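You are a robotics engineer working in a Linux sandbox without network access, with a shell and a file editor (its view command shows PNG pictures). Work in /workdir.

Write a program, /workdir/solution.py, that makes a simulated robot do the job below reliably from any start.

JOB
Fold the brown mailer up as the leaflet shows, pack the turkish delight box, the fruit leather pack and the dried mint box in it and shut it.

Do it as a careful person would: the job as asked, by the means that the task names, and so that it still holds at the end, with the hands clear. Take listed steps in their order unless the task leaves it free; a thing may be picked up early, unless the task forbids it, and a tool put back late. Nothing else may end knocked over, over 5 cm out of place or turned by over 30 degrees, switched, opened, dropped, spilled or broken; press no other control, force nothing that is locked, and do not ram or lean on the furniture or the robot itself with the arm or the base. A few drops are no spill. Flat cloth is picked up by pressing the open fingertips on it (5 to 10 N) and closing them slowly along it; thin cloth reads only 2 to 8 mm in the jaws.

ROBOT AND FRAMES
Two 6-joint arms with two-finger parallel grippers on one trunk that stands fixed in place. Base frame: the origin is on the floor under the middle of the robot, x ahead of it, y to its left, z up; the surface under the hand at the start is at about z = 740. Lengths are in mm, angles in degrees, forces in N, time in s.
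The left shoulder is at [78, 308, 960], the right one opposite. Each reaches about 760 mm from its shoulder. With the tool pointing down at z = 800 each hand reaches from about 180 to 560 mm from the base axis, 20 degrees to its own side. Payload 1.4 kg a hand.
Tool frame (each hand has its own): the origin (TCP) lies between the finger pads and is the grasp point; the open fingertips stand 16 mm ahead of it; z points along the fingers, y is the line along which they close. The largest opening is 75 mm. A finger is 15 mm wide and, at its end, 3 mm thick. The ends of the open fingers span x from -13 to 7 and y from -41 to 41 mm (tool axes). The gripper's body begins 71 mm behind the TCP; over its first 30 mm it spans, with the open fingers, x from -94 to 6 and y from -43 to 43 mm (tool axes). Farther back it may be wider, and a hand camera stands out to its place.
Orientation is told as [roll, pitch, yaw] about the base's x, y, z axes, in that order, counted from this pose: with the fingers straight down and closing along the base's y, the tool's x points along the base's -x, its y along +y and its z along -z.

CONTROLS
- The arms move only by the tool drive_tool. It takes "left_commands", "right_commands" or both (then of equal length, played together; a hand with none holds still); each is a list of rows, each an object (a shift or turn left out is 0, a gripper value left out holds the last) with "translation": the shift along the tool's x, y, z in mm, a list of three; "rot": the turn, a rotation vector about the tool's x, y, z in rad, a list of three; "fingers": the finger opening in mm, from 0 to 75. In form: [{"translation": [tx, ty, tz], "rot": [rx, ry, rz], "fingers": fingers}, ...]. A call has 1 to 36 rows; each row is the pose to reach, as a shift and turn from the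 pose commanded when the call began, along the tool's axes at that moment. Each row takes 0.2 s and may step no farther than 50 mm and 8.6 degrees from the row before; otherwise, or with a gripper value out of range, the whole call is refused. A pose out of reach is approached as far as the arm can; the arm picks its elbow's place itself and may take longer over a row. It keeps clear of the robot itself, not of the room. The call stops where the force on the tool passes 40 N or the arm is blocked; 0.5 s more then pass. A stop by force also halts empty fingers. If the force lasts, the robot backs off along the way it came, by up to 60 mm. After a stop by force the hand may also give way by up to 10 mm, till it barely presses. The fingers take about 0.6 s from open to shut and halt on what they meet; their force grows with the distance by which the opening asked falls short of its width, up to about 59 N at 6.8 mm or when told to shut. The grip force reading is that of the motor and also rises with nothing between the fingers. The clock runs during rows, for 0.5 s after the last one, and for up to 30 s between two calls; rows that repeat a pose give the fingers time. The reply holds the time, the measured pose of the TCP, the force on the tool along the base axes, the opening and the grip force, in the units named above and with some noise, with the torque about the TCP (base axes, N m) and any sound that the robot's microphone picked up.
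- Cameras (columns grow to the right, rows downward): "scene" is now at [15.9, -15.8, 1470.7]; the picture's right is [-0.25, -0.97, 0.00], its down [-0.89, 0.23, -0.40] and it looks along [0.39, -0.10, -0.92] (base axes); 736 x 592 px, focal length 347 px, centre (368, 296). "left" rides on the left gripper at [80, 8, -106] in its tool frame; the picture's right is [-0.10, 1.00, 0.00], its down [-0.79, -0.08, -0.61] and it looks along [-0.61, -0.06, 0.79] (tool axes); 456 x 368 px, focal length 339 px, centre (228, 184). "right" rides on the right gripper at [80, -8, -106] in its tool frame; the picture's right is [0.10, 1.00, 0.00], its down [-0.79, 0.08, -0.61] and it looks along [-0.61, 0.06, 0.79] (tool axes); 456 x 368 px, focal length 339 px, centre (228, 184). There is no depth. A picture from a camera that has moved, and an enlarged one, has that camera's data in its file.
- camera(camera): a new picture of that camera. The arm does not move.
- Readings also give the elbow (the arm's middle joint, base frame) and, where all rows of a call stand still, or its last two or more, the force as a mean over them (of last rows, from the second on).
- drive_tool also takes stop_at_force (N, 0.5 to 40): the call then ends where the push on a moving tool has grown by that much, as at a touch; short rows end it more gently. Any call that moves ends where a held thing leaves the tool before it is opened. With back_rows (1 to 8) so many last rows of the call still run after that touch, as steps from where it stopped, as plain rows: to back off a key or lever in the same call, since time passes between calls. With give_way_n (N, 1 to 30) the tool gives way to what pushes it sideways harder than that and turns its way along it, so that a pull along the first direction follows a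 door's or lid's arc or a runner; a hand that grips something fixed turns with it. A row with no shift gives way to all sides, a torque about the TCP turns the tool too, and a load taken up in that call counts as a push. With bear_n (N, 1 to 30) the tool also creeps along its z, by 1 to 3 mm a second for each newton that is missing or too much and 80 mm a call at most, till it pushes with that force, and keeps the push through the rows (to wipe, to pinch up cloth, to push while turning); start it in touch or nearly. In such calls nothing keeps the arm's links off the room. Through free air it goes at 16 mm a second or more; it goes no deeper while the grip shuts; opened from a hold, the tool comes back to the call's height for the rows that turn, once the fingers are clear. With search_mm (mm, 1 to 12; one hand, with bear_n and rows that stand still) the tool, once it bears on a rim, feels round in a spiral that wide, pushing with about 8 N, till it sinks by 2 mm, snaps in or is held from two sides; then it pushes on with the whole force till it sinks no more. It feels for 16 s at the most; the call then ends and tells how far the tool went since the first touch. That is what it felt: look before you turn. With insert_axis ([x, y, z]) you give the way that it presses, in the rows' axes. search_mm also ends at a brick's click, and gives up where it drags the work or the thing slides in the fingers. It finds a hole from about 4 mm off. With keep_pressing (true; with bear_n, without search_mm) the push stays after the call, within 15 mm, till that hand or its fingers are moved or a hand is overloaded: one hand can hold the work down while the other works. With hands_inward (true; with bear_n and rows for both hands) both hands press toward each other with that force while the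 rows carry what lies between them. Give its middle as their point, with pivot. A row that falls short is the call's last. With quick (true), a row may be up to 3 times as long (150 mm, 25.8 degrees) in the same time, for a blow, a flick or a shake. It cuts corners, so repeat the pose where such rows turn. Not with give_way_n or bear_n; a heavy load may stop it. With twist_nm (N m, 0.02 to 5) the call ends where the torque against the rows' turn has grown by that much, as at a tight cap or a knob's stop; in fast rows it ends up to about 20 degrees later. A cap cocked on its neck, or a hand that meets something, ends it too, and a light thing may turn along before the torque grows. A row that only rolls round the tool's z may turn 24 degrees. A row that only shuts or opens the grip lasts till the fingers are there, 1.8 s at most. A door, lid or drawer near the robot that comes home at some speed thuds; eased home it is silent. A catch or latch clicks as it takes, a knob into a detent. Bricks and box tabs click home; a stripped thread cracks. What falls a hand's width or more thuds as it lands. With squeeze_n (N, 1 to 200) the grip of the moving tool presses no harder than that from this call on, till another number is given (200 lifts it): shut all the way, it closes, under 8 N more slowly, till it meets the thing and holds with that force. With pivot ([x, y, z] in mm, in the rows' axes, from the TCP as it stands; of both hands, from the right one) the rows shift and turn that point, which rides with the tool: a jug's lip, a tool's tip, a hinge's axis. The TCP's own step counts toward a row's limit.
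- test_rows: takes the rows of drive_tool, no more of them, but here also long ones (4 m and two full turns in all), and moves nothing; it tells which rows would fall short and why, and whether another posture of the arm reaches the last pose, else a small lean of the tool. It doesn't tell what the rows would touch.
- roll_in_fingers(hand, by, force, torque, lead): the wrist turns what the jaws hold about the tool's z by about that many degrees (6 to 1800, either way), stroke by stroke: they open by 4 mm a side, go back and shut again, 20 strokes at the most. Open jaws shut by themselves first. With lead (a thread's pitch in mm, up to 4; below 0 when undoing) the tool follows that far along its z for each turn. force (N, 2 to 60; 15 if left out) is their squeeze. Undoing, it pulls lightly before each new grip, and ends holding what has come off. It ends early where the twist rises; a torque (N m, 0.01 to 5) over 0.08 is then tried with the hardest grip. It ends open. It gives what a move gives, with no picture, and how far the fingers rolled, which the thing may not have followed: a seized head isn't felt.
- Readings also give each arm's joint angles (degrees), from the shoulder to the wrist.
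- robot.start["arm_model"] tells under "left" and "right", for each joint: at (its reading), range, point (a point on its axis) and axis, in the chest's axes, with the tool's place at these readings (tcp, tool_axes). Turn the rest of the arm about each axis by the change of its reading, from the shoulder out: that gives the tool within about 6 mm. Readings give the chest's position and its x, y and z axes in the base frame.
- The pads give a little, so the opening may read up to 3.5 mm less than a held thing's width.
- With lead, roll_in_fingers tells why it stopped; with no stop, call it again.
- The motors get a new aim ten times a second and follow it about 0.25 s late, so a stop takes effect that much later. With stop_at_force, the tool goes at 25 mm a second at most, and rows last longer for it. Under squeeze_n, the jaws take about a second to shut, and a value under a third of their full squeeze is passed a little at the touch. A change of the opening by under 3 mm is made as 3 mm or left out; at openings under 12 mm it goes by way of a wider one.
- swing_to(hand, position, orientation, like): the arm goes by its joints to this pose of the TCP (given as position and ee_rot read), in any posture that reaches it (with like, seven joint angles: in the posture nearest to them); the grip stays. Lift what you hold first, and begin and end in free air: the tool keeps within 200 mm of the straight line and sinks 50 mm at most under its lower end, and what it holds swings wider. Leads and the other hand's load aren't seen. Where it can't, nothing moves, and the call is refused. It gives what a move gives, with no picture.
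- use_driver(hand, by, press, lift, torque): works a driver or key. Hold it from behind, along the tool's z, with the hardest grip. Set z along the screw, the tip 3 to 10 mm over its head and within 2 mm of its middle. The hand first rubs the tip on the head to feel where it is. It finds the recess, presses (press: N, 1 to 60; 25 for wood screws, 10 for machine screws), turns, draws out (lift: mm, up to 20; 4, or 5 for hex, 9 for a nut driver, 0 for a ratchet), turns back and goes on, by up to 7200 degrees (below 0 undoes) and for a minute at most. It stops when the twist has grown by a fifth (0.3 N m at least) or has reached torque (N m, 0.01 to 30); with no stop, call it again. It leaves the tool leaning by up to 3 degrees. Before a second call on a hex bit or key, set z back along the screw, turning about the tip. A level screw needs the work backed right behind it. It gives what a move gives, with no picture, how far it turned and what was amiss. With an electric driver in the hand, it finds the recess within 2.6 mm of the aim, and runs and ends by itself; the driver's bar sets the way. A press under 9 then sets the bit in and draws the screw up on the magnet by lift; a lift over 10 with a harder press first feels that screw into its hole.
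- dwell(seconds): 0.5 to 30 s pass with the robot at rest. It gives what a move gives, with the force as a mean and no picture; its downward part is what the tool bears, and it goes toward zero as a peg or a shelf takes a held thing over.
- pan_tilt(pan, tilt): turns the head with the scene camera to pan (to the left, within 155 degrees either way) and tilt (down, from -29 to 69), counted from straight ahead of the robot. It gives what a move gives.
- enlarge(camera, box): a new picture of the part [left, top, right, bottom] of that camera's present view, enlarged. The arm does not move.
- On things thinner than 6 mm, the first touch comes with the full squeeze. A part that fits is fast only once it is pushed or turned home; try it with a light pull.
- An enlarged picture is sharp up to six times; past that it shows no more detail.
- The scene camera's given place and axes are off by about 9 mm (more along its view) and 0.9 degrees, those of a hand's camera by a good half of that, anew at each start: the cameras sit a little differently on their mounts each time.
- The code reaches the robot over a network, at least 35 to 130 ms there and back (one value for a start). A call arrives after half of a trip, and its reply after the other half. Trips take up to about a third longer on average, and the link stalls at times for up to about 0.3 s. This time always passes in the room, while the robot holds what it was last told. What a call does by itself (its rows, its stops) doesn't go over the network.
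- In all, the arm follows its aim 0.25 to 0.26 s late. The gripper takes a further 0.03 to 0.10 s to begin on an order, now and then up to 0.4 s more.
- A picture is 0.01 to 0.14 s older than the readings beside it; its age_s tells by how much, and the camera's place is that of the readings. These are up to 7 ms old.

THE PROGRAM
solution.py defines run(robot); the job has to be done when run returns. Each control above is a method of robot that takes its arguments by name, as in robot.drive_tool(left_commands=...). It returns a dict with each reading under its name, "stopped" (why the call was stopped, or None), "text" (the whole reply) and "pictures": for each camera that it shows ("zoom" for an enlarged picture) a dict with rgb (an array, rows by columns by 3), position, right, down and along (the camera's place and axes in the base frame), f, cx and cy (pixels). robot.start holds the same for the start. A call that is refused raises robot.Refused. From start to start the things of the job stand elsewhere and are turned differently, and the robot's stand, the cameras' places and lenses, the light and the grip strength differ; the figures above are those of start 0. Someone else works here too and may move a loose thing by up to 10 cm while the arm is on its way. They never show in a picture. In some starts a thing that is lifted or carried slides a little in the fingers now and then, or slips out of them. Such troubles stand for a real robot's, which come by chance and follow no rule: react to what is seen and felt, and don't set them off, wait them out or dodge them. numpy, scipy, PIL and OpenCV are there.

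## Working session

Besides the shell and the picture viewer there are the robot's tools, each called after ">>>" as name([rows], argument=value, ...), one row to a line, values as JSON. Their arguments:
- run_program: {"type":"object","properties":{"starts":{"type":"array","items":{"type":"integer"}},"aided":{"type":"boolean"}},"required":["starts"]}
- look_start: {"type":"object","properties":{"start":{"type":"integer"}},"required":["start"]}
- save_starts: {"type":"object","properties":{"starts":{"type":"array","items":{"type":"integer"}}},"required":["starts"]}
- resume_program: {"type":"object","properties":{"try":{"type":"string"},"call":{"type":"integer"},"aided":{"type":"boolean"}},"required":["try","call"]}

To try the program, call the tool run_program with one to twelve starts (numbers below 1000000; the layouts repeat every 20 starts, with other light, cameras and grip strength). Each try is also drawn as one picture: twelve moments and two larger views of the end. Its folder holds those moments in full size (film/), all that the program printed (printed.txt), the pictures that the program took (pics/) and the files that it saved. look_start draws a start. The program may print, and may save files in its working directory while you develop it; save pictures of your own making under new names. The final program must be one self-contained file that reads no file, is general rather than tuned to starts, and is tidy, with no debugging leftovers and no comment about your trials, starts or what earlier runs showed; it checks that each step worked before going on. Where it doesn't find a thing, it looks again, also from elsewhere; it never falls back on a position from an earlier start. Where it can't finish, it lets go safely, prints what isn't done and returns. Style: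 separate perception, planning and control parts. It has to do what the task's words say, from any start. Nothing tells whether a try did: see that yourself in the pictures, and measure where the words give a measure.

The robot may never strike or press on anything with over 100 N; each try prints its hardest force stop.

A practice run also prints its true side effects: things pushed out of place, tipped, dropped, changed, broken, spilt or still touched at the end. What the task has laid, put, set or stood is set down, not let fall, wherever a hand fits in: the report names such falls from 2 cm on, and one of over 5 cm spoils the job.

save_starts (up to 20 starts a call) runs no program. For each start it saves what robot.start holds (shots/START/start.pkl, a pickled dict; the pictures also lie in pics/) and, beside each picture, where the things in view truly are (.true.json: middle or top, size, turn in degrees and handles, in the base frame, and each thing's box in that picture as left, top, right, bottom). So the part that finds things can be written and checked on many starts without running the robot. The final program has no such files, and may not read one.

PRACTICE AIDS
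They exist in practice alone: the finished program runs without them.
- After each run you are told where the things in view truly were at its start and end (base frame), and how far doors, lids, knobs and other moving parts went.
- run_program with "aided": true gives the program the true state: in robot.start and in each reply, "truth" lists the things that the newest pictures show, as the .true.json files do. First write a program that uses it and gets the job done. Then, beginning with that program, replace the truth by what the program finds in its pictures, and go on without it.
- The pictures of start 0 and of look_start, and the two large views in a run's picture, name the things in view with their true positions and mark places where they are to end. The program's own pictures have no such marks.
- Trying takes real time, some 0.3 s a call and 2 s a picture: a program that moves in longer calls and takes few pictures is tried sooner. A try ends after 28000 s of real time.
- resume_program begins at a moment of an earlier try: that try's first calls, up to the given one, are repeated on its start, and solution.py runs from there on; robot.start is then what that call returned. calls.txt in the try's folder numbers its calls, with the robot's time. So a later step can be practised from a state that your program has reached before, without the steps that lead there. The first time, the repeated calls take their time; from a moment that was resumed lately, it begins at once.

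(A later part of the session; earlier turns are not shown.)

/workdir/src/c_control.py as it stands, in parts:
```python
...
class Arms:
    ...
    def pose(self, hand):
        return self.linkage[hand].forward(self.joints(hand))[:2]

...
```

>>> run_program(starts=[0,5,2,7,19], aided=true)

```text
start 0: the program ran to its end; ended at 1284 s after 591 calls; force stops 0; side effects: none; picture: runs/097_start0/film.png
truly, at the start (base frame, mm): brown mailer middle [317.0, -238.0, 741.0], turned -83.0 degrees; turkish delight box middle [453.0, 137.0, 751.0], turned -158.0 degrees; brown mailer inside top [321.0, -238.0, 743.0], turned -83.0 degrees; fruit leather pack middle [398.0, -13.0, 749.0], turned 68.0 degrees; dried mint box middle [286.0, 123.0, 749.0], turned -118.0 degrees; brown mailer front wall middle [229.0, -248.0, 741.0], turned to 0.0 degrees (shut 90.0, open 0.0); brown mailer back wall middle [406.0, -228.0, 741.0], turned to -0.0 degrees (shut 90.0, open 0.0); brown mailer right outer wall middle [332.0, -363.0, 741.0], turned to -0.0 degrees (shut 90.0, open 0.0); brown mailer left outer wall middle [302.0, -113.0, 741.0], turned to -0.0 degrees (shut 90.0, open 0.0); brown mailer right front ear middle [244.0, -363.0, 741.0], turned to -0.0 degrees (shut 90.0, open 0.0); brown mailer left front ear middle [217.0, -134.0, 741.0], turned to -0.0 degrees (shut 90.0, open 0.0); brown mailer right back ear middle [418.0, -342.0, 741.0], turned to 0.0 degrees (shut 90.0, open 0.0); brown mailer left back ear middle [391.0, -114.0, 741.0], turned to 0.0 degrees (shut 90.0, open 0.0); brown mailer right wall top middle [336.0, -399.0, 741.0], turned to 0.0 degrees (shut 90.0, open 0.0); brown mailer left wall top middle [298.0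, -77.0, 741.0], turned to 0.0 degrees (shut 90.0, open 0.0); brown mailer lid middle [492.0, -218.0, 741.0], turned to -0.0 degrees (shut 90.0, open 0.0)
truly, at the end (base frame, mm): brown mailer middle [337.0, 22.0, 741.0], turned -94.0 degrees; turkish delight box middle [350.0, 24.0, 754.0], turned -93.0 degrees; brown mailer inside top [341.0, 21.0, 743.0], turned -94.0 degrees; fruit leather pack middle [352.0, 26.0, 774.0], turned -94.0 degrees; dried mint box middle [353.0, 25.0, 792.0], turned 85.0 degrees; brown mailer left lid wing middle [363.0, 98.0, 854.0], turned to 99.4 degrees (shut 90.0, open 0.0); brown mailer right lid wing middle [353.0, -58.0, 854.0], turned to 99.3 degrees (shut 90.0, open 0.0); brown mailer left wall top middle [343.0, 112.0, 807.0], turned to 80.3 degrees (shut 90.0, open 0.0); brown mailer right wall top middle [331.0, -68.0, 807.0], turned to 79.3 degrees (shut 90.0, open 0.0); brown mailer left outer wall middle [344.0, 115.0, 774.0], turned to 89.7 degrees (shut 90.0, open 0.0); brown mailer left inner wall middle [343.0, 108.0, 776.0], turned to 98.9 degrees (shut 90.0, open 0.0); brown mailer right outer wall middle [331.0, -72.0, 774.0], turned to 89.7 degrees (shut 90.0, open 0.0); brown mailer right inner wall middle [332.0, -65.0, 776.0], turned to 99.9 degrees (shut 90.0, open 0.0); brown mailer tuck flap middle [340.0, 21.0, 922.0], turned to 58.6 degrees (shut 90.0, open 0.0); brown mailer lid middle [381.0, 19.0, 860.0], turned to 13.6 degrees (shut 90.0, open 0.0); brown mailer back wall middle [394.0, 18.0, 774.0], turned to 90.0 degrees (shut 90.0, open 0.0)
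truly, parts that move: brown mailer front wall turns from 90 (shut) to 0 (open) degrees: 0 at the start, 0 to 147 on the way, 90.6 at the end; brown mailer back wall turns from 90 (shut) to 0 (open) degrees: -0 at the start, -4.2 to 91.2 on the way, 90 at the end; brown mailer right outer wall turns from 90 (shut) to 0 (open) degrees: -0 at the start, -0.6 to 90.5 on the way, 89.7 at the end; brown mailer left outer wall turns from 90 (shut) to 0 (open) degrees: -0 at the start, -7.4 to 90.5 on the way, 89.7 at the end; brown mailer right front ear turns from 90 (shut) to 0 (open) degrees: -0 at the start, -24.4 to 138.4 on the way, 89.5 at the end; brown mailer left front ear turns from 90 (shut) to 0 (open) degrees: -0 at the start, -24.4 to 138.5 on the way, 89.5 at the end; brown mailer right back ear turns from 90 (shut) to 0 (open) degrees: 0 at the start, 0 to 123.5 on the way, 89.5 at the end; brown mailer left back ear turns from 90 (shut) to 0 (open) degrees: 0 at the start, 0 to 123.3 on the way, 89.5 at the end
Could not put the things aside: the turkish delight box has slipped out of the fingers.
Could not crease the right side: the right inner wall stands at 27 degrees.
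Could not crease the right side: the left hand has missed the card.
Could not crease the right side: the left hand has missed the card.
Could not pack the fruit leather pack: the fruit leather pack has slipped out of the fingers.
REACHED 19 t=1284

start 5: the program ran to its end; ended at 1206 s after 573 calls; force stops 0; side effects: none; picture: runs/097_start5/film.png
truly, at the start (base frame, mm): brown mailer middle [407.0, -175.0, 741.0], turned -71.0 degrees; turkish delight box middle [411.0, 254.0, 751.0], turned -12.0 degrees; brown mailer inside top [411.0, -174.0, 743.0], turned -71.0 degrees; fruit leather pack middle [535.0, 106.0, 749.0], turned 77.0 degrees; dried mint box middle [524.0, 259.0, 749.0], turned 64.0 degrees; brown mailer left front ear middle [287.0, -95.0, 741.0], turned to -0.0 degrees (shut 90.0, open 0.0); brown mailer front wall middle [323.0, -204.0, 741.0], turned to 0.0 degrees (shut 90.0, open 0.0); brown mailer left outer wall middle [366.0, -56.0, 741.0], turned to -0.0 degrees (shut 90.0, open 0.0); brown mailer left inner wall middle [343.0, 11.0, 741.0], turned to 0.0 degrees (shut 90.0, open 0.0); brown mailer left wall top middle [355.0, -22.0, 741.0], turned to 0.0 degrees (shut 90.0, open 0.0); brown mailer right front ear middle [361.0, -312.0, 741.0], turned to -0.0 degrees (shut 90.0, open 0.0); brown mailer left back ear middle [453.0, -38.0, 741.0], turned to 0.0 degrees (shut 90.0, open 0.0); brown mailer back wall middle [491.0, -147.0, 741.0], turned to -0.0 degrees (shut 90.0, open 0.0); brown mailer right outer wall middle [447.0, -295.0, 741.0], turned to -0.0 degrees (shut 90.0, open 0.0); brown mailer left lid wing middle [540.0, -18.0, 741.0], turned to 0.0 degrees (shut 90.0, open 0.0);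 brown mailer right wall top middle [459.0, -329.0, 741.0], turned to 0.0 degrees (shut 90.0, open 0.0)
truly, at the end (base frame, mm): brown mailer middle [315.0, 4.0, 741.0], turned -89.0 degrees; turkish delight box middle [336.0, 7.0, 754.0], turned 91.0 degrees; brown mailer inside top [319.0, 5.0, 743.0], turned -89.0 degrees; fruit leather pack middle [343.0, 9.0, 774.0], turned 91.0 degrees; dried mint box middle [344.0, 5.0, 792.0], turned 91.0 degrees; brown mailer left lid wing middle [328.0, 83.0, 850.0], turned to 99.5 degrees (shut 90.0, open 0.0); brown mailer right lid wing middle [332.0, -73.0, 850.0], turned to 99.7 degrees (shut 90.0, open 0.0); brown mailer left wall top middle [313.0, 95.0, 807.0], turned to 80.4 degrees (shut 90.0, open 0.0); brown mailer right wall top middle [317.0, -86.0, 807.0], turned to 88.2 degrees (shut 90.0, open 0.0); brown mailer left outer wall middle [312.0, 98.0, 774.0], turned to 89.6 degrees (shut 90.0, open 0.0); brown mailer left inner wall middle [313.0, 91.0, 776.0], turned to 98.9 degrees (shut 90.0, open 0.0); brown mailer right outer wall middle [317.0, -89.0, 774.0], turned to 89.6 degrees (shut 90.0, open 0.0); brown mailer right inner wall middle [317.0, -82.0, 775.0], turned to 91.2 degrees (shut 90.0, open 0.0); brown mailer tuck flap middle [305.0, 4.0, 915.0], turned to 57.0 degrees (shut 90.0, open 0.0); brown mailer lid middle [352.0, 5.0, 858.0], turned to 21.5 degrees (shut 90.0, open 0.0); brown mailer back wall middle [371.0, 6.0, 774.0], turned to 89.3 degrees (shut 90.0, open 0.0)
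truly, parts that move: brown mailer left front ear turns from 90 (shut) to 0 (open) degrees: -0 at the start, -30.3 to 138.1 on the way, 89.5 at the end; brown mailer front wall turns from 90 (shut) to 0 (open) degrees: 0 at the start, 0 to 149.3 on the way, 90.3 at the end; brown mailer left outer wall turns from 90 (shut) to 0 (open) degrees: -0 at the start, -5.3 to 90.5 on the way, 89.6 at the end; brown mailer left inner wall turns from 90 (shut) to 0 (open) degrees: 0 at the start, 0 to 126.4 on the way, 98.9 at the end; brown mailer left wall top turns from 90 (shut) to 0 (open) degrees: 0 at the start, 0 to 80.8 on the way, 80.4 at the end; brown mailer right front ear turns from 90 (shut) to 0 (open) degrees: -0 at the start, -30.3 to 138.1 on the way, 89.5 at the end; brown mailer left back ear turns from 90 (shut) to 0 (open) degrees: 0 at the start, 0 to 123 on the way, 89.5 at the end; brown mailer back wall turns from 90 (shut) to 0 (open) degrees: -0 at the start, -11 to 91.2 on the way, 89.3 at the end
Could not put the things aside: the fruit leather pack has slipped out of the fingers.
Could not raise the back wall and lock the right side: the tabs of the right side have not clicked home.
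Could not lock the left side: the tabs of the left side have not clicked home.
Could not lock the left side: the right hand has missed the card.
REACHED 19 t=1206

start 2: the program ran to its end; ended at 507 s after 287 calls; force stops 0; side effects: none; picture: runs/097_start2/film.png
truly, at the start (base frame, mm): brown mailer middle [331.0, -126.0, 741.0], turned -108.0 degrees; turkish delight box middle [601.0, 68.0, 751.0], turned -82.0 degrees; brown mailer inside top [335.0, -127.0, 743.0], turned -108.0 degrees; fruit leather pack middle [485.0, 133.0, 749.0], turned -136.0 degrees; dried mint box middle [359.0, 171.0, 749.0], turned -12.0 degrees; brown mailer right outer wall middle [293.0, -246.0, 741.0], turned to -0.0 degrees (shut 90.0, open 0.0); brown mailer right back ear middle [380.0, -262.0, 741.0], turned to 0.0 degrees (shut 90.0, open 0.0); brown mailer back wall middle [416.0, -153.0, 741.0], turned to -0.0 degrees (shut 90.0, open 0.0); brown mailer right wall top middle [282.0, -280.0, 741.0], turned to 0.0 degrees (shut 90.0, open 0.0); brown mailer left inner wall middle [392.0, 62.0, 741.0], turned to 0.0 degrees (shut 90.0, open 0.0); brown mailer left front ear middle [283.0, 11.0, 741.0], turned to -0.0 degrees (shut 90.0, open 0.0); brown mailer left wall top middle [381.0, 28.0, 741.0], turned to 0.0 degrees (shut 90.0, open 0.0); brown mailer right front ear middle [213.0, -208.0, 741.0], turned to -0.0 degrees (shut 90.0, open 0.0); brown mailer front wall middle [247.0, -98.0, 741.0], turned to 0.0 degrees (shut 90.0, open 0.0); brown mailer right inner wall middle [271.0, -313.0, 741.0], turned to 0.0 degrees (shut 90.0, open 0.0); brown mailer right lid wing middle [467.0, -281.0, 741.0], turned to 0.0 degrees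 (shut 90.0, open 0.0)
truly, at the end (base frame, mm): brown mailer middle [358.0, -5.0, 742.0], turned -88.0 degrees; turkish delight box middle [287.0, 438.0, 751.0], turned -28.0 degrees; brown mailer inside top [362.0, -4.0, 743.0], turned -88.0 degrees; fruit leather pack middle [475.0, 385.0, 749.0], turned 91.0 degrees; dried mint box middle [395.0, 383.0, 749.0], turned -88.0 degrees; brown mailer left inner wall middle [350.0, 192.0, 742.0], turned to -0.0 degrees (shut 90.0, open 0.0); brown mailer right inner wall middle [365.0, -202.0, 742.0], turned to -0.0 degrees (shut 90.0, open 0.0); brown mailer right front ear middle [300.0, -122.0, 772.0], turned to -7.6 degrees (shut 90.0, open 0.0); brown mailer left front ear middle [292.0, 108.0, 772.0], turned to -7.6 degrees (shut 90.0, open 0.0); brown mailer left wall top middle [352.0, 157.0, 742.0], turned to 0.1 degrees (shut 90.0, open 0.0); brown mailer right wall top middle [364.0, -166.0, 742.0], turned to 0.1 degrees (shut 90.0, open 0.0); brown mailer left outer wall middle [353.0, 121.0, 742.0], turned to -0.0 degrees (shut 90.0, open 0.0); brown mailer right outer wall middle [362.0, -131.0, 742.0], turned to -0.0 degrees (shut 90.0, open 0.0)
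truly, parts that move: brown mailer right outer wall turns from 90 (shut) to 0 (open) degrees: -0 at the start, -0 to 0.4 on the way, -0 at the end; brown mailer right back ear turns from 90 (shut) to 0 (open) degrees: 0 at the start, 0 to 0.6 on the way, 0.6 at the end; brown mailer back wall turns from 90 (shut) to 0 (open) degrees: -0 at the start, -0 to -0 on the way, 0 at the end; brown mailer right wall top turns from 90 (shut) to 0 (open) degrees: 0 at the start, 0 to 0.2 on the way, 0.1 at the end; brown mailer left inner wall turns from 90 (shut) to 0 (open) degrees: 0 at the start, 0 to 0 on the way, -0 at the end; brown mailer left front ear turns from 90 (shut) to 0 (open) degrees: -0 at the start, -20.6 to -0 on the way, -7.6 at the end; brown mailer left wall top turns from 90 (shut) to 0 (open) degrees: 0 at the start, 0 to 0.1 on the way, 0.1 at the end; brown mailer right front ear turns from 90 (shut) to 0 (open) degrees: -0 at the start, -20.6 to -0 on the way, -7.6 at the end
Could not fold the front wall: the front wall stands at 65 degrees.
Could not fold the front wall: right hand out of reach, approached as far as the arm can: row 1 (row 1: the arm would meet the robot's body; short by 7.0 mm and 1.0 degrees).
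The right hand is held up: right hand out of reach, approached as far as the arm can: row 1 (row 1: the arm would meet the robot's body; short by 6.0 mm and 1.0 degrees).
The right hand is held up: right hand out of reach, approached as far as the arm can: row 1 (row 1: the arm would meet the robot's body; short by 5.0 mm and 1.0 degrees).
Could not fold the front wall: the right hand has missed the card.
Could not fold the front wall: the right hand has missed the card.

start 7: the program ran to its end; ended at 724 s after 355 calls; force stops 0; side effects: none; picture: runs/097_start7/film.png
truly, at the start (base frame, mm): brown mailer middle [322.0, -32.0, 741.0], turned -76.0 degrees; turkish delight box middle [512.0, 265.0, 751.0], turned 23.0 degrees; brown mailer inside top [326.0, -31.0, 743.0], turned -76.0 degrees; fruit leather pack middle [563.0, 176.0, 749.0], turned 8.0 degrees; dried mint box middle [366.0, 329.0, 749.0], turned 113.0 degrees; brown mailer right outer wall middle [352.0, -155.0, 741.0], turned to -0.0 degrees (shut 90.0, open 0.0); brown mailer front wall middle [236.0, -53.0, 741.0], turned to 0.0 degrees (shut 90.0, open 0.0); brown mailer back wall middle [409.0, -11.0, 741.0], turned to -0.0 degrees (shut 90.0, open 0.0); brown mailer right front ear middle [265.0, -165.0, 741.0], turned to -0.0 degrees (shut 90.0, open 0.0); brown mailer right back ear middle [435.0, -123.0, 741.0], turned to 0.0 degrees (shut 90.0, open 0.0); brown mailer right wall top middle [361.0, -189.0, 741.0], turned to 0.0 degrees (shut 90.0, open 0.0); brown mailer right inner wall middle [369.0, -224.0, 741.0], turned to 0.0 degrees (shut 90.0, open 0.0); brown mailer left outer wall middle [293.0, 90.0, 741.0], turned to -0.0 degrees (shut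 90.0, open 0.0); brown mailer left inner wall middle [276.0, 159.0, 741.0], turned to 0.0 degrees (shut 90.0, open 0.0); brown mailer left front ear middle [210.0, 59.0, 741.0], turned to -0.0 degrees (shut 90.0, open 0.0); brown mailer left back ear middle [380.0, 100.0, 741.0], turned to 0.0 degrees (shut 90.0, open 0.0)
truly, at the end (base frame, mm): brown mailer middle [515.0, 145.0, 741.0], turned -23.0 degrees; turkish delight box middle [476.0, 397.0, 751.0], turned -89.0 degrees; brown mailer inside top [516.0, 148.0, 743.0], turned -23.0 degrees; fruit leather pack middle [313.0, 456.0, 749.0], turned -29.0 degrees; dried mint box middle [397.0, 397.0, 749.0], turned 91.0 degrees; brown mailer right inner wall middle [613.0, 102.0, 810.0], turned to 70.1 degrees (shut 90.0, open 0.0); brown mailer front wall middle [492.0, 91.0, 774.0], turned to 87.1 degrees (shut 90.0, open 0.0); brown mailer right front ear middle [586.0, 78.0, 774.0], turned to 83.9 degrees (shut 90.0, open 0.0); brown mailer right wall top middle [640.0, 91.0, 794.0], turned to 37.2 degrees (shut 90.0, open 0.0); brown mailer right outer wall middle [620.0, 99.0, 766.0], turned to 48.5 degrees (shut 90.0, open 0.0); brown mailer left front ear middle [415.0, 151.0, 774.0], turned to 80.5 degrees (shut 90.0, open 0.0); brown mailer right back ear middle [631.0, 168.0, 779.0], turned to 72.1 degrees (shut 90.0, open 0.0); brown mailer back wall middle [547.0, 221.0, 761.0], turned to 35.6 degrees (shut 90.0, open 0.0); brown mailer left back ear middle [451.0, 246.0, 779.0], turned to 70.9 degrees (shut 90.0, open 0.0); brown mailer lid middle [576.0, 287.0, 811.0], turned to -0.8 degrees (shut 90.0, open 0.0); brown mailer left outer wall middle [399.0, 194.0, 742.0], turned to 0.3 degrees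 (shut 90.0, open 0.0)
truly, parts that move: brown mailer right outer wall turns from 90 (shut) to 0 (open) degrees: -0 at the start, -3.4 to 90.5 on the way, 48.5 at the end; brown mailer front wall turns from 90 (shut) to 0 (open) degrees: 0 at the start, 0 to 146.5 on the way, 87.1 at the end; brown mailer back wall turns from 90 (shut) to 0 (open) degrees: -0 at the start, -11.3 to 84.2 on the way, 35.6 at the end; brown mailer right front ear turns from 90 (shut) to 0 (open) degrees: -0 at the start, -23 to 138 on the way, 83.9 at the end; brown mailer right back ear turns from 90 (shut) to 0 (open) degrees: 0 at the start, 0 to 124.5 on the way, 72.1 at the end; brown mailer right wall top turns from 90 (shut) to 0 (open) degrees: 0 at the start, -0.1 to 66.7 on the way, 37.2 at the end; brown mailer right inner wall turns from 90 (shut) to 0 (open) degrees: 0 at the start, 0 to 123.9 on the way, 70.1 at the end; brown mailer left outer wall turns from 90 (shut) to 0 (open) degrees: -0 at the start, -0 to 0.8 on the way, 0.3 at the end
Could not raise the back wall and lock the right side: the tabs of the right side have not clicked home.
Could not raise the back wall and lock the right side: [660. -87. 910.] is out of reach of the right hand.
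The right hand is held up: [660. -87. 910.] is out of reach of the right hand.
The right hand is held up: [660. -87. 910.] is out of reach of the right hand.
The right hand is held up: [660. -87. 910.] is out of reach of the right hand.
Could not raise the back wall and lock the right side: [719.  28. 910.] is out of reach of the right hand.
The right hand is held up: [719.  28. 910.] is out of reach of the right hand.
The right hand is held up: [719.  28. 910.] is out of reach of the right hand.
The right hand is held up: [719.  28. 910.] is out of reach of the right hand.
Could not raise the back wall and lock the right side: [716.  19. 910.] is out of reach of the right hand.
The right hand is held up: [716.  19. 910.] is out of reach of the right hand.
The right hand is held up: [716.  19. 910.] is out of reach of the right hand.
The right hand is held up: [716.  19. 910.] is out of reach of the right hand.

start 19: the program ran to its end; ended at 665 s after 349 calls; force stops 0; side effects: none; picture: runs/097_start19/film.png
truly, at the start (base frame, mm): brown mailer middle [280.0, -77.0, 741.0], turned -86.0 degrees; turkish delight box middle [512.0, 194.0, 751.0], turned 132.0 degrees; brown mailer inside top [284.0, -76.0, 743.0], turned -86.0 degrees; fruit leather pack middle [415.0, 312.0, 749.0], turned -57.0 degrees; dried mint box middle [253.0, 246.0, 749.0], turned 36.0 degrees; brown mailer left outer wall middle [272.0, 49.0, 741.0], turned to -0.0 degrees (shut 90.0, open 0.0); brown mailer left wall top middle [269.0, 85.0, 741.0], turned to 0.0 degrees (shut 90.0, open 0.0); brown mailer left front ear middle [185.0, 32.0, 741.0], turned to -0.0 degrees (shut 90.0, open 0.0); brown mailer left back ear middle [360.0, 44.0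, 741.0], turned to 0.0 degrees (shut 90.0, open 0.0); brown mailer front wall middle [191.0, -82.0, 741.0], turned to 0.0 degrees (shut 90.0, open 0.0); brown mailer back wall middle [369.0, -71.0, 741.0], turned to -0.0 degrees (shut 90.0, open 0.0); brown mailer left inner wall middle [267.0, 120.0, 741.0], turned to 0.0 degrees (shut 90.0, open 0.0); brown mailer left lid wing middle [449.0, 41.0, 741.0], turned to 0.0 degrees (shut 90.0, open 0.0); brown mailer right outer wall middle [288.0, -202.0, 741.0], turned to -0.0 degrees (shut 90.0, open 0.0); brown mailer lid middle [456.0, -65.0, 741.0], turned to -0.0 degrees (shut 90.0, open 0.0); brown mailer right front ear middle [200.0, -197.0, 741.0], turned to -0.0 degrees (shut 90.0, open 0.0)
truly, at the end (base frame, mm): brown mailer middle [312.0, -41.0, 742.0], turned -94.0 degrees; turkish delight box middle [316.0, 471.0, 751.0], turned -177.0 degrees; brown mailer inside top [316.0, -42.0, 743.0], turned -94.0 degrees; fruit leather pack middle [494.0, 406.0, 749.0], turned -87.0 degrees; dried mint box middle [415.0, 464.0, 749.0], turned -87.0 degrees; brown mailer right inner wall middle [303.0, -188.0, 826.0], turned to 27.5 degrees (shut 90.0, open 0.0); brown mailer right wall top middle [304.0, -181.0, 792.0], turned to 4.3 degrees (shut 90.0, open 0.0); brown mailer right outer wall middle [305.0, -157.0, 766.0], turned to 47.6 degrees (shut 90.0, open 0.0); brown mailer right front ear middle [272.0, -133.0, 775.0], turned to 82.0 degrees (shut 90.0, open 0.0); brown mailer left inner wall middle [325.0, 155.0, 743.0], turned to 0.0 degrees (shut 90.0, open 0.0); brown mailer right back ear middle [394.0, -145.0, 765.0], turned to 71.7 degrees (shut 90.0, open 0.0); brown mailer left wall top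 middle [323.0, 120.0, 742.0], turned to 0.2 degrees (shut 90.0, open 0.0); brown mailer left front ear middle [283.0, 59.0, 775.0], turned to 70.8 degrees (shut 90.0, open 0.0)
truly, parts that move: brown mailer left outer wall turns from 90 (shut) to 0 (open) degrees: -0 at the start, -0 to 1.5 on the way, 0.5 at the end; brown mailer left wall top turns from 90 (shut) to 0 (open) degrees: 0 at the start, 0 to 0.2 on the way, 0.2 at the end; brown mailer left front ear turns from 90 (shut) to 0 (open) degrees: -0 at the start, -20.5 to 138.5 on the way, 70.8 at the end; brown mailer left back ear turns from 90 (shut) to 0 (open) degrees: 0 at the start, 0 to 122.7 on the way, 71 at the end; brown mailer front wall turns from 90 (shut) to 0 (open) degrees: 0 at the start, 0 to 145.7 on the way, 85.2 at the end; brown mailer back wall turns from 90 (shut) to 0 (open) degrees: -0 at the start, -7.1 to 7.2 on the way, -0 at the end; brown mailer left inner wall turns from 90 (shut) to 0 (open) degrees: 0 at the start, 0 to 0.1 on the way, 0 at the end; brown mailer left lid wing turns from 90 (shut) to 0 (open) degrees: 0 at the start, 0 to 1.3 on the way, 1.3 at the end
Could not crease the right side: the right inner wall stands at 28 degrees.
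Could not crease the right side: left hand out of reach, approached as far as the arm can: row 1 (row 1: the arm would meet the robot's body; short by 37.0 mm and 7.0 degrees).
Could not crease the right side: left hand out of reach, approached as far as the arm can: row 1 (row 1: the arm would meet the robot's body; short by 24.0 mm and 4.0 degrees).
Could not crease the right side: left hand out of reach, approached as far as the arm can: row 1 (row 1: the arm would meet the robot's body; short by 25.0 mm and 5.0 degrees).
```

```bash
cd /workdir; sed -n '/^1 put/,$p' runs/097_start0/log.txt | sed 's/approach:[0-9]*<//; s/<fold_front_wall:[0-9]*//' | cut -c1-200 | grep -v 'err \[[^]]*\] *$'
```

```text
1 put the things aside t=11
   STOP 65 clear_table:1457 stopped in row 3 (left hand): the held thing left the tool; the commanded pose is now the measured one
Could not put the things aside: the turkish delight box has slipped out of the fingers.
2 slide the blank within reach t=161
3 match the hands to the camera t=238
  head [ 0.2 -0.2  0. ] [0.  0.  0.1] frame [  5.  -16.    0.2] [365.   66.  -90.8]
   left 9 [-0.2 -0.5  0.9 -2.2  0.6 -2.6] [ -0.9 -19.2   2.5] [ 0.3 -0.   0.1]
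   right 9 [-1.  -0.1  0.5  1.1 -0.6  1.2] [  7.5 -15.8  -0.6] [ 0.1 -0.3  0. ]
4 fold the front wall t=339
   (197) ('rocked', 72.4) [10.  -2.3  1. ] t0 F=7 l[-24.7 -76.1  14.4] e[ 1.7  5.7 -6.5] w51.5 f[-0.7 -1.4 15.7]
   (209) ('rocked', 71.6) [15.1 -1.6 -0.1] t0 F=27 l[-23.  -86.6  16.9] e[ 2.1  0.5 -4.2] w61.2 f[ 1.6 -2.6 19.9]
   (221) ('low', array([-1.4,  2. ,  1.6])) [-0.6 -0.3  0. ] t0 F=11 l[ -32.3 -101.6    8.8] e[-2.  -1.4  1.6] w51.8 f[-2.6 -0.3  9.7]
   (223) enter [-0.6 -0.3  0. ] t0 F=11 l[-30.  -94.   11.9] e[ 0.3 -2.7 -0.9] w52.2 f[-0.4 -0.4  0.3]
   (226) shut [ 3.4 -0.3 -1. ] t0 F=79 l[-30.  -67.2  56.2] e[-1.   1.9  5. ] w2.2 f[-2.  -1.3 10.2]
   (243) held [10.2  0.9  0.2] t0 F=147 lfe=-24 l[-28.5 -10.9  29.1] e[ 0.6 10.   6.3] w6.5 f[ 0.1  3.4 18.1]
  [248] fold_front_wall:1613 [341.2  -1.1 -90.8] t0 F=87 lfe=-10 rfe=-10 BAD [-0.4  1.  -0.3] F-21 lfe+6 rfe-2
5 fold the left front ear t=467
  [261] fold_front_ear:1625 [341.2  -1.1 -90.8] t0 lfe=81 err [-0.6  1.5 -0.2] lfe+2
6 fold the left back ear t=502
  [273] fold_back_ear:1637 [331.2  -0.1 -89.8] t0 lbe=72? err [ 0.1  1.4 -0.3] lbe+0
7 fold the right front ear t=530
  [277] unhold:1345<hold:1323<fold_front_ear:1618 [331.2  -0.1 -89.8] t0 F=88 err [-0.1  1.7 -0.4] F-1
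  [289] fold_front_ear:1625 [332.2  -0.1 -88.8] t0 rfe=81 err [-0.1  1.9 -0.9] rfe-1
8 fold the right back ear t=574
  [301] fold_back_ear:1637 [324.2  -0.2 -89.8] t0 rbe=72? err [ 0.1  1.6 -0.5] rbe+0
9 crease the right side t=602
  [317] crease_side:1661 [349.2  -3.1 -88.8] t0 row=49 riw=27 BAD [ 0.4  0.9 -0.7] row-9 riw+13
Could not crease the right side: the right inner wall stands at 27 degrees.
  [326] take_stock:1238 [349.2  -3.1 -88.8] t0 b=0? F=66? B=-0? lid=0? tuck=1? lfe=75 lbe=72? llw=2? low=1 liw=0 rfe=84 rbe=72? rlw=3? row=48 riw=27 BAD [-0.1  1.5 -1. ] b+0 F+0 B+0 lid+0 tuck+0 lfe+1
Could not crease the right side: the left hand has missed the card.
  [335] take_stock:1238 [356.2  -4.  -89.8] t0 b=0? F=66? B=0? lid=-0? tuck=1? lfe=75 lbe=72? llw=2? low=0 liw=0 rfe=84 rbe=72? rlw=3? row=48 riw=27 BAD [ 0.1  1.8 -0.6] b+0 F+0 B+0 lid+0 tuck+0 lfe+9
Could not crease the right side: the left hand has missed the card.
  [344] take_stock:1238 [364.2  -5.  -90.8] t0 b=0? F=87? B=-0? lid=-0? tuck=1? lfe=75 lbe=72? llw=2? low=-0 liw=0 rfe=84 rbe=72? rlw=3? row=48 riw=26 BAD [-0.5  1.4 -0.1] b+0 F+0 B+0 lid+0 tuck+0 lfe
  [358] crease_side:1661 [364.2  -4.  -90.8] t0 row=51 riw=32 BAD [-0.1  0.5  0. ] row-8 riw+12
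10 raise the back wall and lock the right side t=747
  [362] unhold:1345<raise_back_wall:1668<lock_side:1691 [364.2  -4.  -90.8] t0 F=87 err [-0.1  0.5  0. ] F-0
  [379] raise_back_wall:1684<lock_side:1691 [361.2  -3.  -91.8] t0 lid=-0 err [0.5 1.4 0.1] lid+1
    388 heard: click, click
  [394] lock_side:1717 [364.2  -6.  -90.8] t0 lid=-2? row=90 rwt=80 riw=100 err [ 0.5  0.9 -0.7] row-0 lid+0
11 crease the left side t=836
  [414] crease_side:1661 [355.2  -2.  -89.8] t0 lfe=85 low=39? liw=36 rwt=80 riw=100 BAD [ 2.6  0.9 -0.4] low+0 liw+12
12 lock the left side t=881
    423 heard: click, click
  [427] lock_side:1717 [354.2  -2.  -89.8] t0 lid=-1 low=89? liw=99 rwt=80 riw=100 err [ 0.6  1.4 -0. ] low+0 lid+1
13 pack the turkish delight box t=915
  [431] unhold:1345<pack:1468 [354.2  -1.  -89.8] t0 F=88? lwt=81 liw=99 rwt=80 riw=100 err [ 0.4  1.4 -0.3] F+0
14 pack the fruit leather pack t=955
   STOP 451 travel:1246<pack:1476 stopped in row 27 (left hand): the held thing left the tool; the commanded pose is now the measured one
Could not pack the fruit leather pack: the fruit leather pack has slipped out of the fingers.
  [464] take_stock:1238 [353.2  -2.1 -89.8] t0 b=0? F=88? B=89? lid=1? tuck=0 lfe=90 lbe=90 llw=1 low=90 lwt=81 liw=99 rfe=90 rbe=98? rlw=1 row=90 rwt=80 riw=97? BAD [-0.4  1.6 -0.6] b+0 F+0 B+0 lid+0
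15 pack the dried mint box t=1037
16 fold the left wing t=1070
  [505] fold_wing:1731 [378.2  -5.  -89.8] t0 lid=-0 llw=3? lwt=81 rbe=90 rwt=80 err [ 0.4  1.  -0.1] lid+1 llw+0
  [513] fold_wing:1739 [378.2  -5.  -88.8] t0 lid=1 llw=68 lwt=81 rbe=90 rwt=80 err [-0.2  1.3 -0.9] lid+1 llw+5
  [523] fold_wing:1751 [379.2  -5.  -89.8] t0 lid=-1 llw=102? lwt=81 rbe=90 rwt=80 err [-0.8  1.1 -0.5] lid+2 llw+0
17 fold the right wing t=1131
  [527] unhold:1345<hold:1323<fold_wing:1729 [379.2  -5.  -89.8] t0 F=97? lwt=81 rbe=90 rwt=80 err [-0.8  0.6 -0.3] F+0
  [533] fold_wing:1731 [389.2  -4.9 -90.8] t0 lid=-0 lwt=80 rlw=3? rwt=80 err [-0.5  1.1 -0.3] lid+1 rlw+0
  [541] fold_wing:1739 [389.2  -4.9 -90.8] t0 lid=5? lwt=80 rlw=69 rwt=80 err [-0.5  1.3 -0.3] lid-1 rlw+3
  [551] fold_wing:1751 [389.2  -4.9 -90.8] t0 lid=-1 lwt=80 rlw=100? rwt=80 err [-0.   1.1 -0.5] lid+2 rlw+0
18 fold the tuck flap t=1196
  [554] fold_flap:1758 [389.2  -4.9 -90.8] t0 lid=-1 tuck=2? lwt=80 rwt=80 err [-0.   1.  -0.5] lid+1 tuck+0
  [566] fold_flap:1772 [390.2  -4.9 -90.8] t0 lid=1 tuck=60? lwt=80 rwt=80 err [-0.5  0.7 -0.5] lid+2 tuck+0
19 shut the lid t=1233
  [570] unhold:1345<shut_lid:1777 [390.2  -4.9 -90.8] t0 F=91? lwt=80 rbe=90 rwt=80 err [-0.1  0.5 -0.8] F+0
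  [571] shut_lid:1778 [390.2  -4.9 -90.8] t0 lid=5? tuck=62? lwt=80 rbe=90 rwt=80 err [-0.   0.8 -0.8] lid+0 tuck+0
   STOP 585 shut_lid:1790 stopped in row 17 (right hand): the held thing left the tool; the commanded pose is now the measured one
  [589] shut_lid:1794 [342.2   5.9 -93.8] t0 lid=86? lwt=80 rbe=90 rwt=79 BAD [39.  -1.6 -0.3] lid+0
REACHED 19 t=1284
```

View /workdir/runs/097_start0/film.png

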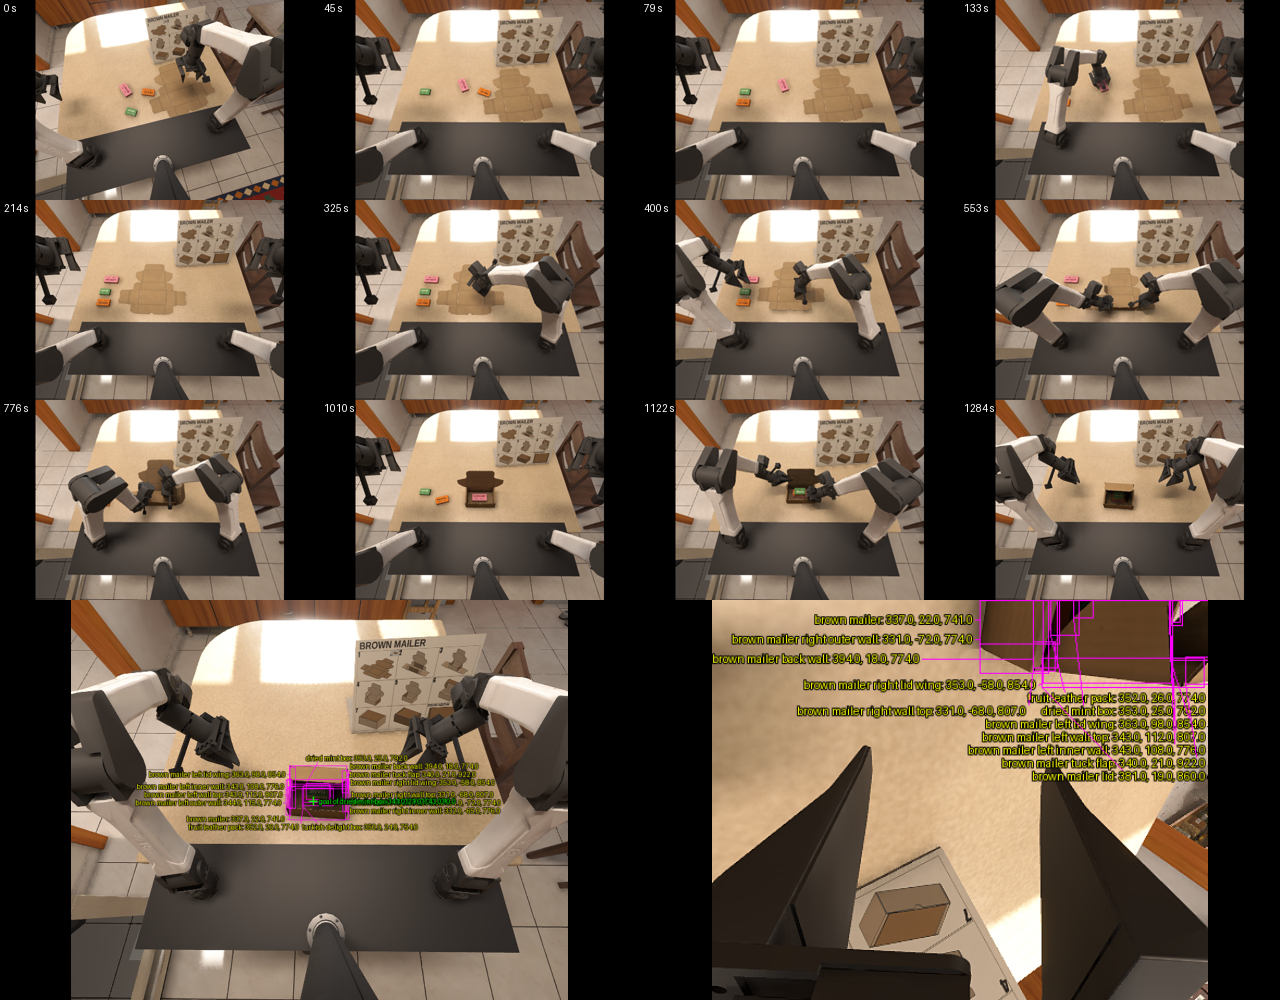

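```bash
cd /workdir; cat > dev/log.sh <<'E'
#!/bin/bash
# log.sh run from-step [to-step]
sed -n "/^$2 /,/^$((${3:-99}+1)) /p" runs/$1/log.txt | sed 's/approach:[0-9]*<//; s/<fold_front_wall:[0-9]*//; s/; the commanded pose.*//; s/ [lr][wib][twe]=\(7[89]\|8[0-9]\|9[0-9]\|100\)\b//g' | grep -v 'err \[[^]]*\] *$' | cut -c1-${W:-170}
E
chmod +x dev/log.sh; dev/log.sh 097_start5 9; echo; dev/log.sh 097_start7 9 | head -30; echo;  dev/log.sh 097_start19 4 | head -40
```

```text
9 crease the right side t=532
  [291] crease_side:1661 [337.8   3.5 -88.6] t0 row=49 riw=35 BAD [-0.2 -0.7 -0.1] row-9 riw+13
10 raise the back wall and lock the right side t=564
  [295] unhold:1345<raise_back_wall:1668<lock_side:1691 [337.8   3.5 -89.6] t0 F=88 err [-0.2 -0.9  0.9] F-1
  [312] raise_back_wall:1684<lock_side:1691 [342.7   1.4 -89.6] t0 lid=0 err [-0.2 -0.4  0.8] lid+1
  [327] lock_side:1717 [339.9   5.5 -90.6] t0 lid=19? rbe=72 row=52 rwt=35 riw=65 BAD [-2.5  0.2 -0.1] row+20 lid+0
Could not raise the back wall and lock the right side: the tabs of the right side have not clicked home.
  [336] take_stock:1238 [339.9   5.5 -90.6] t0 b=0? F=86? B=44? lid=0? tuck=-0? lfe=81 lbe=72 llw=1 low=0 liw=0 rfe=84?? rlw=1 row=52 rwt=35 riw=65 BAD [-0.3 -1.   0.7] b
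  [346] raise_back_wall:1684<lock_side:1691 [339.8   4.5 -90.6] t0 lid=-0 rwt=39 err [ 0.4 -0.8  0.3] lid+2
    351 heard: click, click
  [359] lock_side:1717 [340.9   5.5 -91.6] t0 lid=-1? row=90 err [ 0.9 -1.2  0.8] row+0 lid+0
11 crease the left side t=726
  [377] crease_side:1661 [343.8   2.4 -91.6] t0 low=43? liw=37 err [ 1.3 -1.9  0.6] low+0 liw-0
12 lock the left side t=766
  [391] lock_side:1717 [343.8   2.4 -91.6] t0 lid=-1 low=105? err [ 2.7 -1.3  0.2] low+0 lid+1
Could not lock the left side: the tabs of the left side have not clicked home.
  [400] take_stock:1238 [343.7   0.4 -90.6] t0 b=0? F=65? B=87? lid=-1? tuck=0 lfe=87 llw=1 low=50 lwt=40 liw=73 rfe=103? rbe=101? rlw=1 row=89?? BAD [ 0.4 -0.5 -0.2] b+0
   SHORT 401 travel:1246<pinch:1304 right  row 20 (row 20: the arm would meet the robot's body; short by 6.0 mm and 0.0 degrees)
Could not lock the left side: the right hand has missed the card.
   SHORT 407 clear_hands:1287 right  row 1 (row 1: the arm would meet the robot's body; short by 4.0 mm and 1.0 degrees)
   SHORT 410 clear_hands:1288 right  row 1 (row 1: the arm would meet the robot's body; short by 15.0 mm and 1.0 degrees)
  [415] take_stock:1238 [348.7   1.2 -90.6] t0 b=0? F=89? B=87? lid=-0? tuck=0 lfe=87 llw=1 low=50 lwt=40 liw=73 rfe=100?? rlw=1 row=90?? BAD [ 0.6 -0.6  0.6] b+0 F+0 B+0
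    428 heard: click, click
  [432] lock_side:1717 [351.7   1.2 -90.6] t0 lid=-1 low=89? rfe=90 err [-0.1 -1.5  0.3] low+0 lid+1
13 pack the turkish delight box t=890
  [436] unhold:1345<pack:1468 [351.7   1.2 -90.6] t0 F=89? rfe=90 err [ 0.2 -1.4  0.3] F+0
14 pack the fruit leather pack t=929
15 pack the dried mint box t=962
16 fold the left wing t=995
  [486] fold_wing:1731 [380.6  -5.6 -90.6] t0 lid=-0 llw=3? rfe=90 err [0.7 0.4 0.4] lid+1 llw+0
  [494] fold_wing:1739 [380.6  -5.6 -90.6] t0 lid=3? llw=68 rfe=90 err [-0.4  0.4  0.3] lid-0 llw+5
  [504] fold_wing:1751 [380.6  -5.6 -90.6] t0 lid=-1 llw=99? rfe=90 err [0.3 0.5 0.2] lid+1 llw+0
17 fold the right wing t=1054
  [508] unhold:1345<hold:1323<fold_wing:1729 [380.6  -5.6 -90.6] t0 F=90? rfe=90 err [ 0.2 -0.3  0.6] F+0
  [514] fold_wing:1731 [381.6  -5.7 -90.6] t0 lid=-1 rfe=90 rlw=2? err [-0.2 -0.7  0.7] lid+1 rlw+0
  [522] fold_wing:1739 [381.6  -5.7 -90.6] t0 lid=3? rlw=69 err [-1.  -1.   0.6] lid-1 rlw+2
  [532] fold_wing:1751 [381.6  -5.7 -90.6] t0 lid=0 rfe=90 rlw=104? err [-1.  -1.3  0.5] lid+1 rlw+0
18 fold the tuck flap t=1117
  [535] fold_flap:1758 [381.6  -5.7 -90.6] t0 lid=0 tuck=0? rfe=90 err [-0.9 -1.1  0.5] lid+1 tuck+0
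  [547] fold_flap:1772 [381.6  -5.7 -90.6] t0 lid=1 tuck=63? rfe=90 err [-4.9 -1.3  0.3] lid-0 tuck+0
19 shut the lid t=1154
  [551] unhold:1345<shut_lid:1777 [381.6  -5.7 -90.6] t0 F=94? rfe=90 err [-4.7 -0.8  0.2] F+0
  [552] shut_lid:1778 [381.6  -5.7 -90.6] t0 lid=1? tuck=66? rfe=90 err [-4.7 -0.9  0.2] lid+0 tuck+0
   STOP 564 shut_lid:1788 stopped in row 2 (right hand): the held thing left the tool
   STOP 567 shut_lid:1790 stopped in row 10 (right hand): the held thing left the tool
  [571] shut_lid:1794 [323.6  -2.1 -90.6] t0 lid=86? BAD [31.4 -1.6 -2.2] lid+0
REACHED 19 t=1206

9 crease the right side t=515
  [273] crease_side:1661 [345.    1.9 -88.9] t0 row=49 riw=32 BAD [ 0.3  0.  -0.3] row-8 riw+12
10 raise the back wall and lock the right side t=552
  [277] unhold:1345<raise_back_wall:1668<lock_side:1691 [345.    1.9 -88.9] t0 F=87 err [ 0.4  0.  -0.5] F-1
  [294] raise_back_wall:1684<lock_side:1691 [343.    2.9 -88.9] t0 lid=0 err [-0.   0.1 -0.6] lid+1
  [310] lock_side:1717 [336.1  -4.1 -80.9] t38 lid=-1? rfe=81 rbe=72 row=50 rwt=37 riw=69 UNSEEN
Could not raise the back wall and lock the right side: the tabs of the right side have not clicked home.
  [319] take_stock:1238 [336.1  -4.1 -80.9] t38 b=0? F=76? B=70? lid=50? tuck=1? lfe=80 lbe=71 llw=-26? low=0 liw=0 rfe=81? rlw=46? row=50 rwt=37 riw=69 BAD [-2.5 -0.9  0
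  [322] pin:1349<raise_back_wall:1669 [413.   20.1 -59.9] t13 F=87 B=37 rbe=72 rwt=37 UNSEEN
  [326] pin:1349<raise_back_wall:1669 [478.9  64.2 -34.9] t10 F=89 B=36 rbe=72 rwt=37 UNSEEN
Could not raise the back wall and lock the right side: [660. -87. 910.] is out of reach of the right hand.
The right hand is held up: [660. -87. 910.] is out of reach of the right hand.
The right hand is held up: [660. -87. 910.] is out of reach of the right hand.
The right hand is held up: [660. -87. 910.] is out of reach of the right hand.
  [334] take_stock:1238 [485.9  75.3 -34.9] t38 b=0? F=88 B=38 lid=55? tuck=-0? lfe=80 lbe=71 llw=-25? low=1 liw=4? rfe=84 rbe=72 rlw=43? row=49 rwt=37 riw=70 BAD [-27.2 
  [337] pin:1349<raise_back_wall:1669 [510.7 137.3 -22.9] t25 rwt=37 BAD [-15.5   0.5  -0.4] 
Could not raise the back wall and lock the right side: [719.  28. 910.] is out of reach of the right hand.
The right hand is held up: [719.  28. 910.] is out of reach of the right hand.
The right hand is held up: [719.  28. 910.] is out of reach of the right hand.
The right hand is held up: [719.  28. 910.] is out of reach of the right hand.
  [345] take_stock:1238 [510.7 137.3 -22.9] t25 b=0? F=88 B=36 lid=53? tuck=17? lfe=80 lbe=71 llw=-25? low=0 liw=15? rfe=84 rbe=72 rlw=96? row=48 rwt=37 riw=70 BAD [-10.2
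Could not raise the back wall and lock the right side: [716.  19. 910.] is out of reach of the right hand.
The right hand is held up: [716.  19. 910.] is out of reach of the right hand.
The right hand is held up: [716.  19. 910.] is out of reach of the right hand.
The right hand is held up: [716.  19. 910.] is out of reach of the right hand.

4 fold the front wall t=259
   (158) ('rocked', 63.7) [ 3. -0.  0.] t0 F=28 l[-25.9 -85.1  16.8] e[-0.5 -4.  -3.9] w62.8 f[ 0.3 -4.3 16.8]
   (167) ('rocked', 73.8) [11.2 -1.5  1.1] t0 F=30 l[-25.6 -85.5  16.5] e[ 1.2 -0.  -4.9] w61.2 f[-1.1 -3.  15.1]
   (179) ('low', array([-2.3,  0.2,  1.9])) [-0.5  0.4  0.8] t0 F=12 l[ -31.3 -102.3    9.1] e[-0.4 -2.3  1.9] w51.7 f[-2.1 -2.4  7.8]
   (181) enter [-0.5  0.4  0.8] t0 F=12 l[-30.4 -92.8  14.2] e[ 0.5 -1.6  1. ] w51.8 f[-0.1 -0.2 -0.8]
   (184) shut [ 2.5  0.4 -0.2] t0 F=79 l[-29.5 -67.6  58.1] e[-0.1  0.3  6.9] w2.2 f[-1.3 -2.4  9.3]
   (200) held [1.7 2.5 1. ] t0 F=146 lfe=-20 l[-27.5 -10.3  32.5] e[0.2 2.7 7.3] w5.0 f[-0.3 -0.  15.8]
  [205] fold_front_wall:1613 [306.7 -38.6 -92. ] t0 F=86 lfe=-7 rfe=-7 BAD [-1.8  1.  -0.4] F-18 lfe+0 rfe+0
5 fold the left front ear t=379
  [218] fold_front_ear:1625 [306.7 -38.6 -92. ] t0 lfe=81 err [-2.   1.5 -0.3] lfe+0
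6 fold the left back ear t=413
  [230] fold_back_ear:1637 [297.7 -39.8 -91. ] t0 lbe=72? err [-0.6  1.5 -0.7] lbe+0
7 fold the right front ear t=441
  [234] unhold:1345<hold:1323<fold_front_ear:1618 [296.7 -39.8 -91. ] t0 F=86 err [-0.9  1.3 -0.8] F-1
  [248] fold_front_ear:1625 [318.7 -38.4 -91. ] t0 rfe=81 err [-0.6  2.1 -0.8] rfe-3
8 fold the right back ear t=489
  [260] fold_back_ear:1637 [313.7 -39.5 -92. ] t0 rbe=72? err [-1.1  1.6 -0.5] rbe+0
9 crease the right side t=518
  [274] crease_side:1661 [319.8 -44.4 -92. ] t1 row=49 riw=28 BAD [-1.4  0.9 -0.3] row-9 riw+14
Could not crease the right side: the right inner wall stands at 28 degrees.
  [283] take_stock:1238 [319.7 -42.4 -93. ] t0 b=0? F=68? B=4? lid=-5? tuck=1? lfe=71 lbe=72? llw=1? low=5? liw=0 rfe=82 rbe=72 rlw=2? row=48 riw=28 BAD [-3.9  1.1 -0.3] 
   SHORT 284 travel:1246<pinch:1304 left  row 18 (row 18: the arm would meet the robot's body; short by 7.0 mm and 2.0 degrees)
   SHORT 288 pinch:1306<hold:1324<crease_side:1643 left  row 1 (row 1: the arm would meet the robot's body; short by 13.0 mm and 1.0 degrees)
   SHORT 290 pinch:1306<hold:1324<crease_side:1643 left  row 1 (row 1: the arm would meet the robot's body; short by 28.0 mm and 1.0 degrees)
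   SHORT 292 pinch:1306<hold:1324<crease_side:1643 left  row 1 (row 1: the arm would meet the robot's body; short by 44.0 mm and 1.0 degrees)
   SHORT 294 pinch:1306<hold:1324<crease_side:1643 left  row 1 (row 1: the arm would meet the robot's body; short by 43.0 mm and 1.0 degrees)
   SHORT 296 pinch:1306<hold:1324<crease_side:1643 left  row 2 (row 2: the arm would meet the robot's body; short by 19.0 mm and 4.0 degrees)
   SHORT 298 pinch:1306<hold:1324<crease_side:1643 left  row 1 (row 1: the arm would meet the robot's body; short by 37.0 mm and 7.0 degrees)
Could not crease the right side: left hand out of reach, approached as far as the arm can: row 1 (row 1: the arm would meet the robot's body; short by 37.0 mm and 7.0 deg
  [305] take_stock:1238 [319.7 -42.4 -93. ] t0 b=0? F=68? B=5? lid=-5? tuck=1? lfe=71 lbe=75? llw=2? low=7? liw=0 rfe=82 rbe=72 rlw=1? row=48 riw=28 BAD [-4.  0. -0.] b+0
   SHORT 306 travel:1246<pinch:1304 left  row 20 (row 20: the arm would meet the robot's body; short by 7.0 mm and 2.0 degrees)
   SHORT 310 pinch:1306<hold:1324<crease_side:1643 left  row 1 (row 1: the arm would meet the robot's body; short by 9.0 mm and 0.0 degrees)
   SHORT 312 pinch:1306<hold:1324<crease_side:1643 left  row 1 (row 1: the arm would meet the robot's body; short by 22.0 mm and 0.0 degrees)
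   SHORT 314 pinch:1306<hold:1324<crease_side:1643 left  row 1 (row 1: the arm would meet the robot's body; short by 36.0 mm and 0.0 degrees)
   SHORT 316 pinch:1306<hold:1324<crease_side:1643 left  row 1 (row 1: the arm would meet the robot's body; short by 37.0 mm and 0.0 degrees)
   SHORT 318 pinch:1306<hold:1324<crease_side:1643 left  row 1 (row 1: the arm would meet the robot's body; short by 4.0 mm and 0.0 degrees)
   SHORT 320 pinch:1306<hold:1324<crease_side:1643 left  row 1 (row 1: the arm would meet the robot's body; short by 24.0 mm and 4.0 degrees)
Could not crease the right side: left hand out of reach, approached as far as the arm can: row 1 (row 1: the arm would meet the robot's body; short by 24.0 mm and 4.0 deg
  [327] take_stock:1238 [319.7 -42.4 -93. ] t0 b=0? F=69? B=4? lid=-4? tuck=1? lfe=71 lbe=75? llw=3? low=8? liw=0 rfe=82 rbe=72 rlw=2? row=48 riw=28 BAD [-3.9 -0.1  0.1] 
   SHORT 328 travel:1246<pinch:1304 left  row 18 (row 18: the arm would meet the robot's body; short by 3.0 mm and 1.0 degrees)
```

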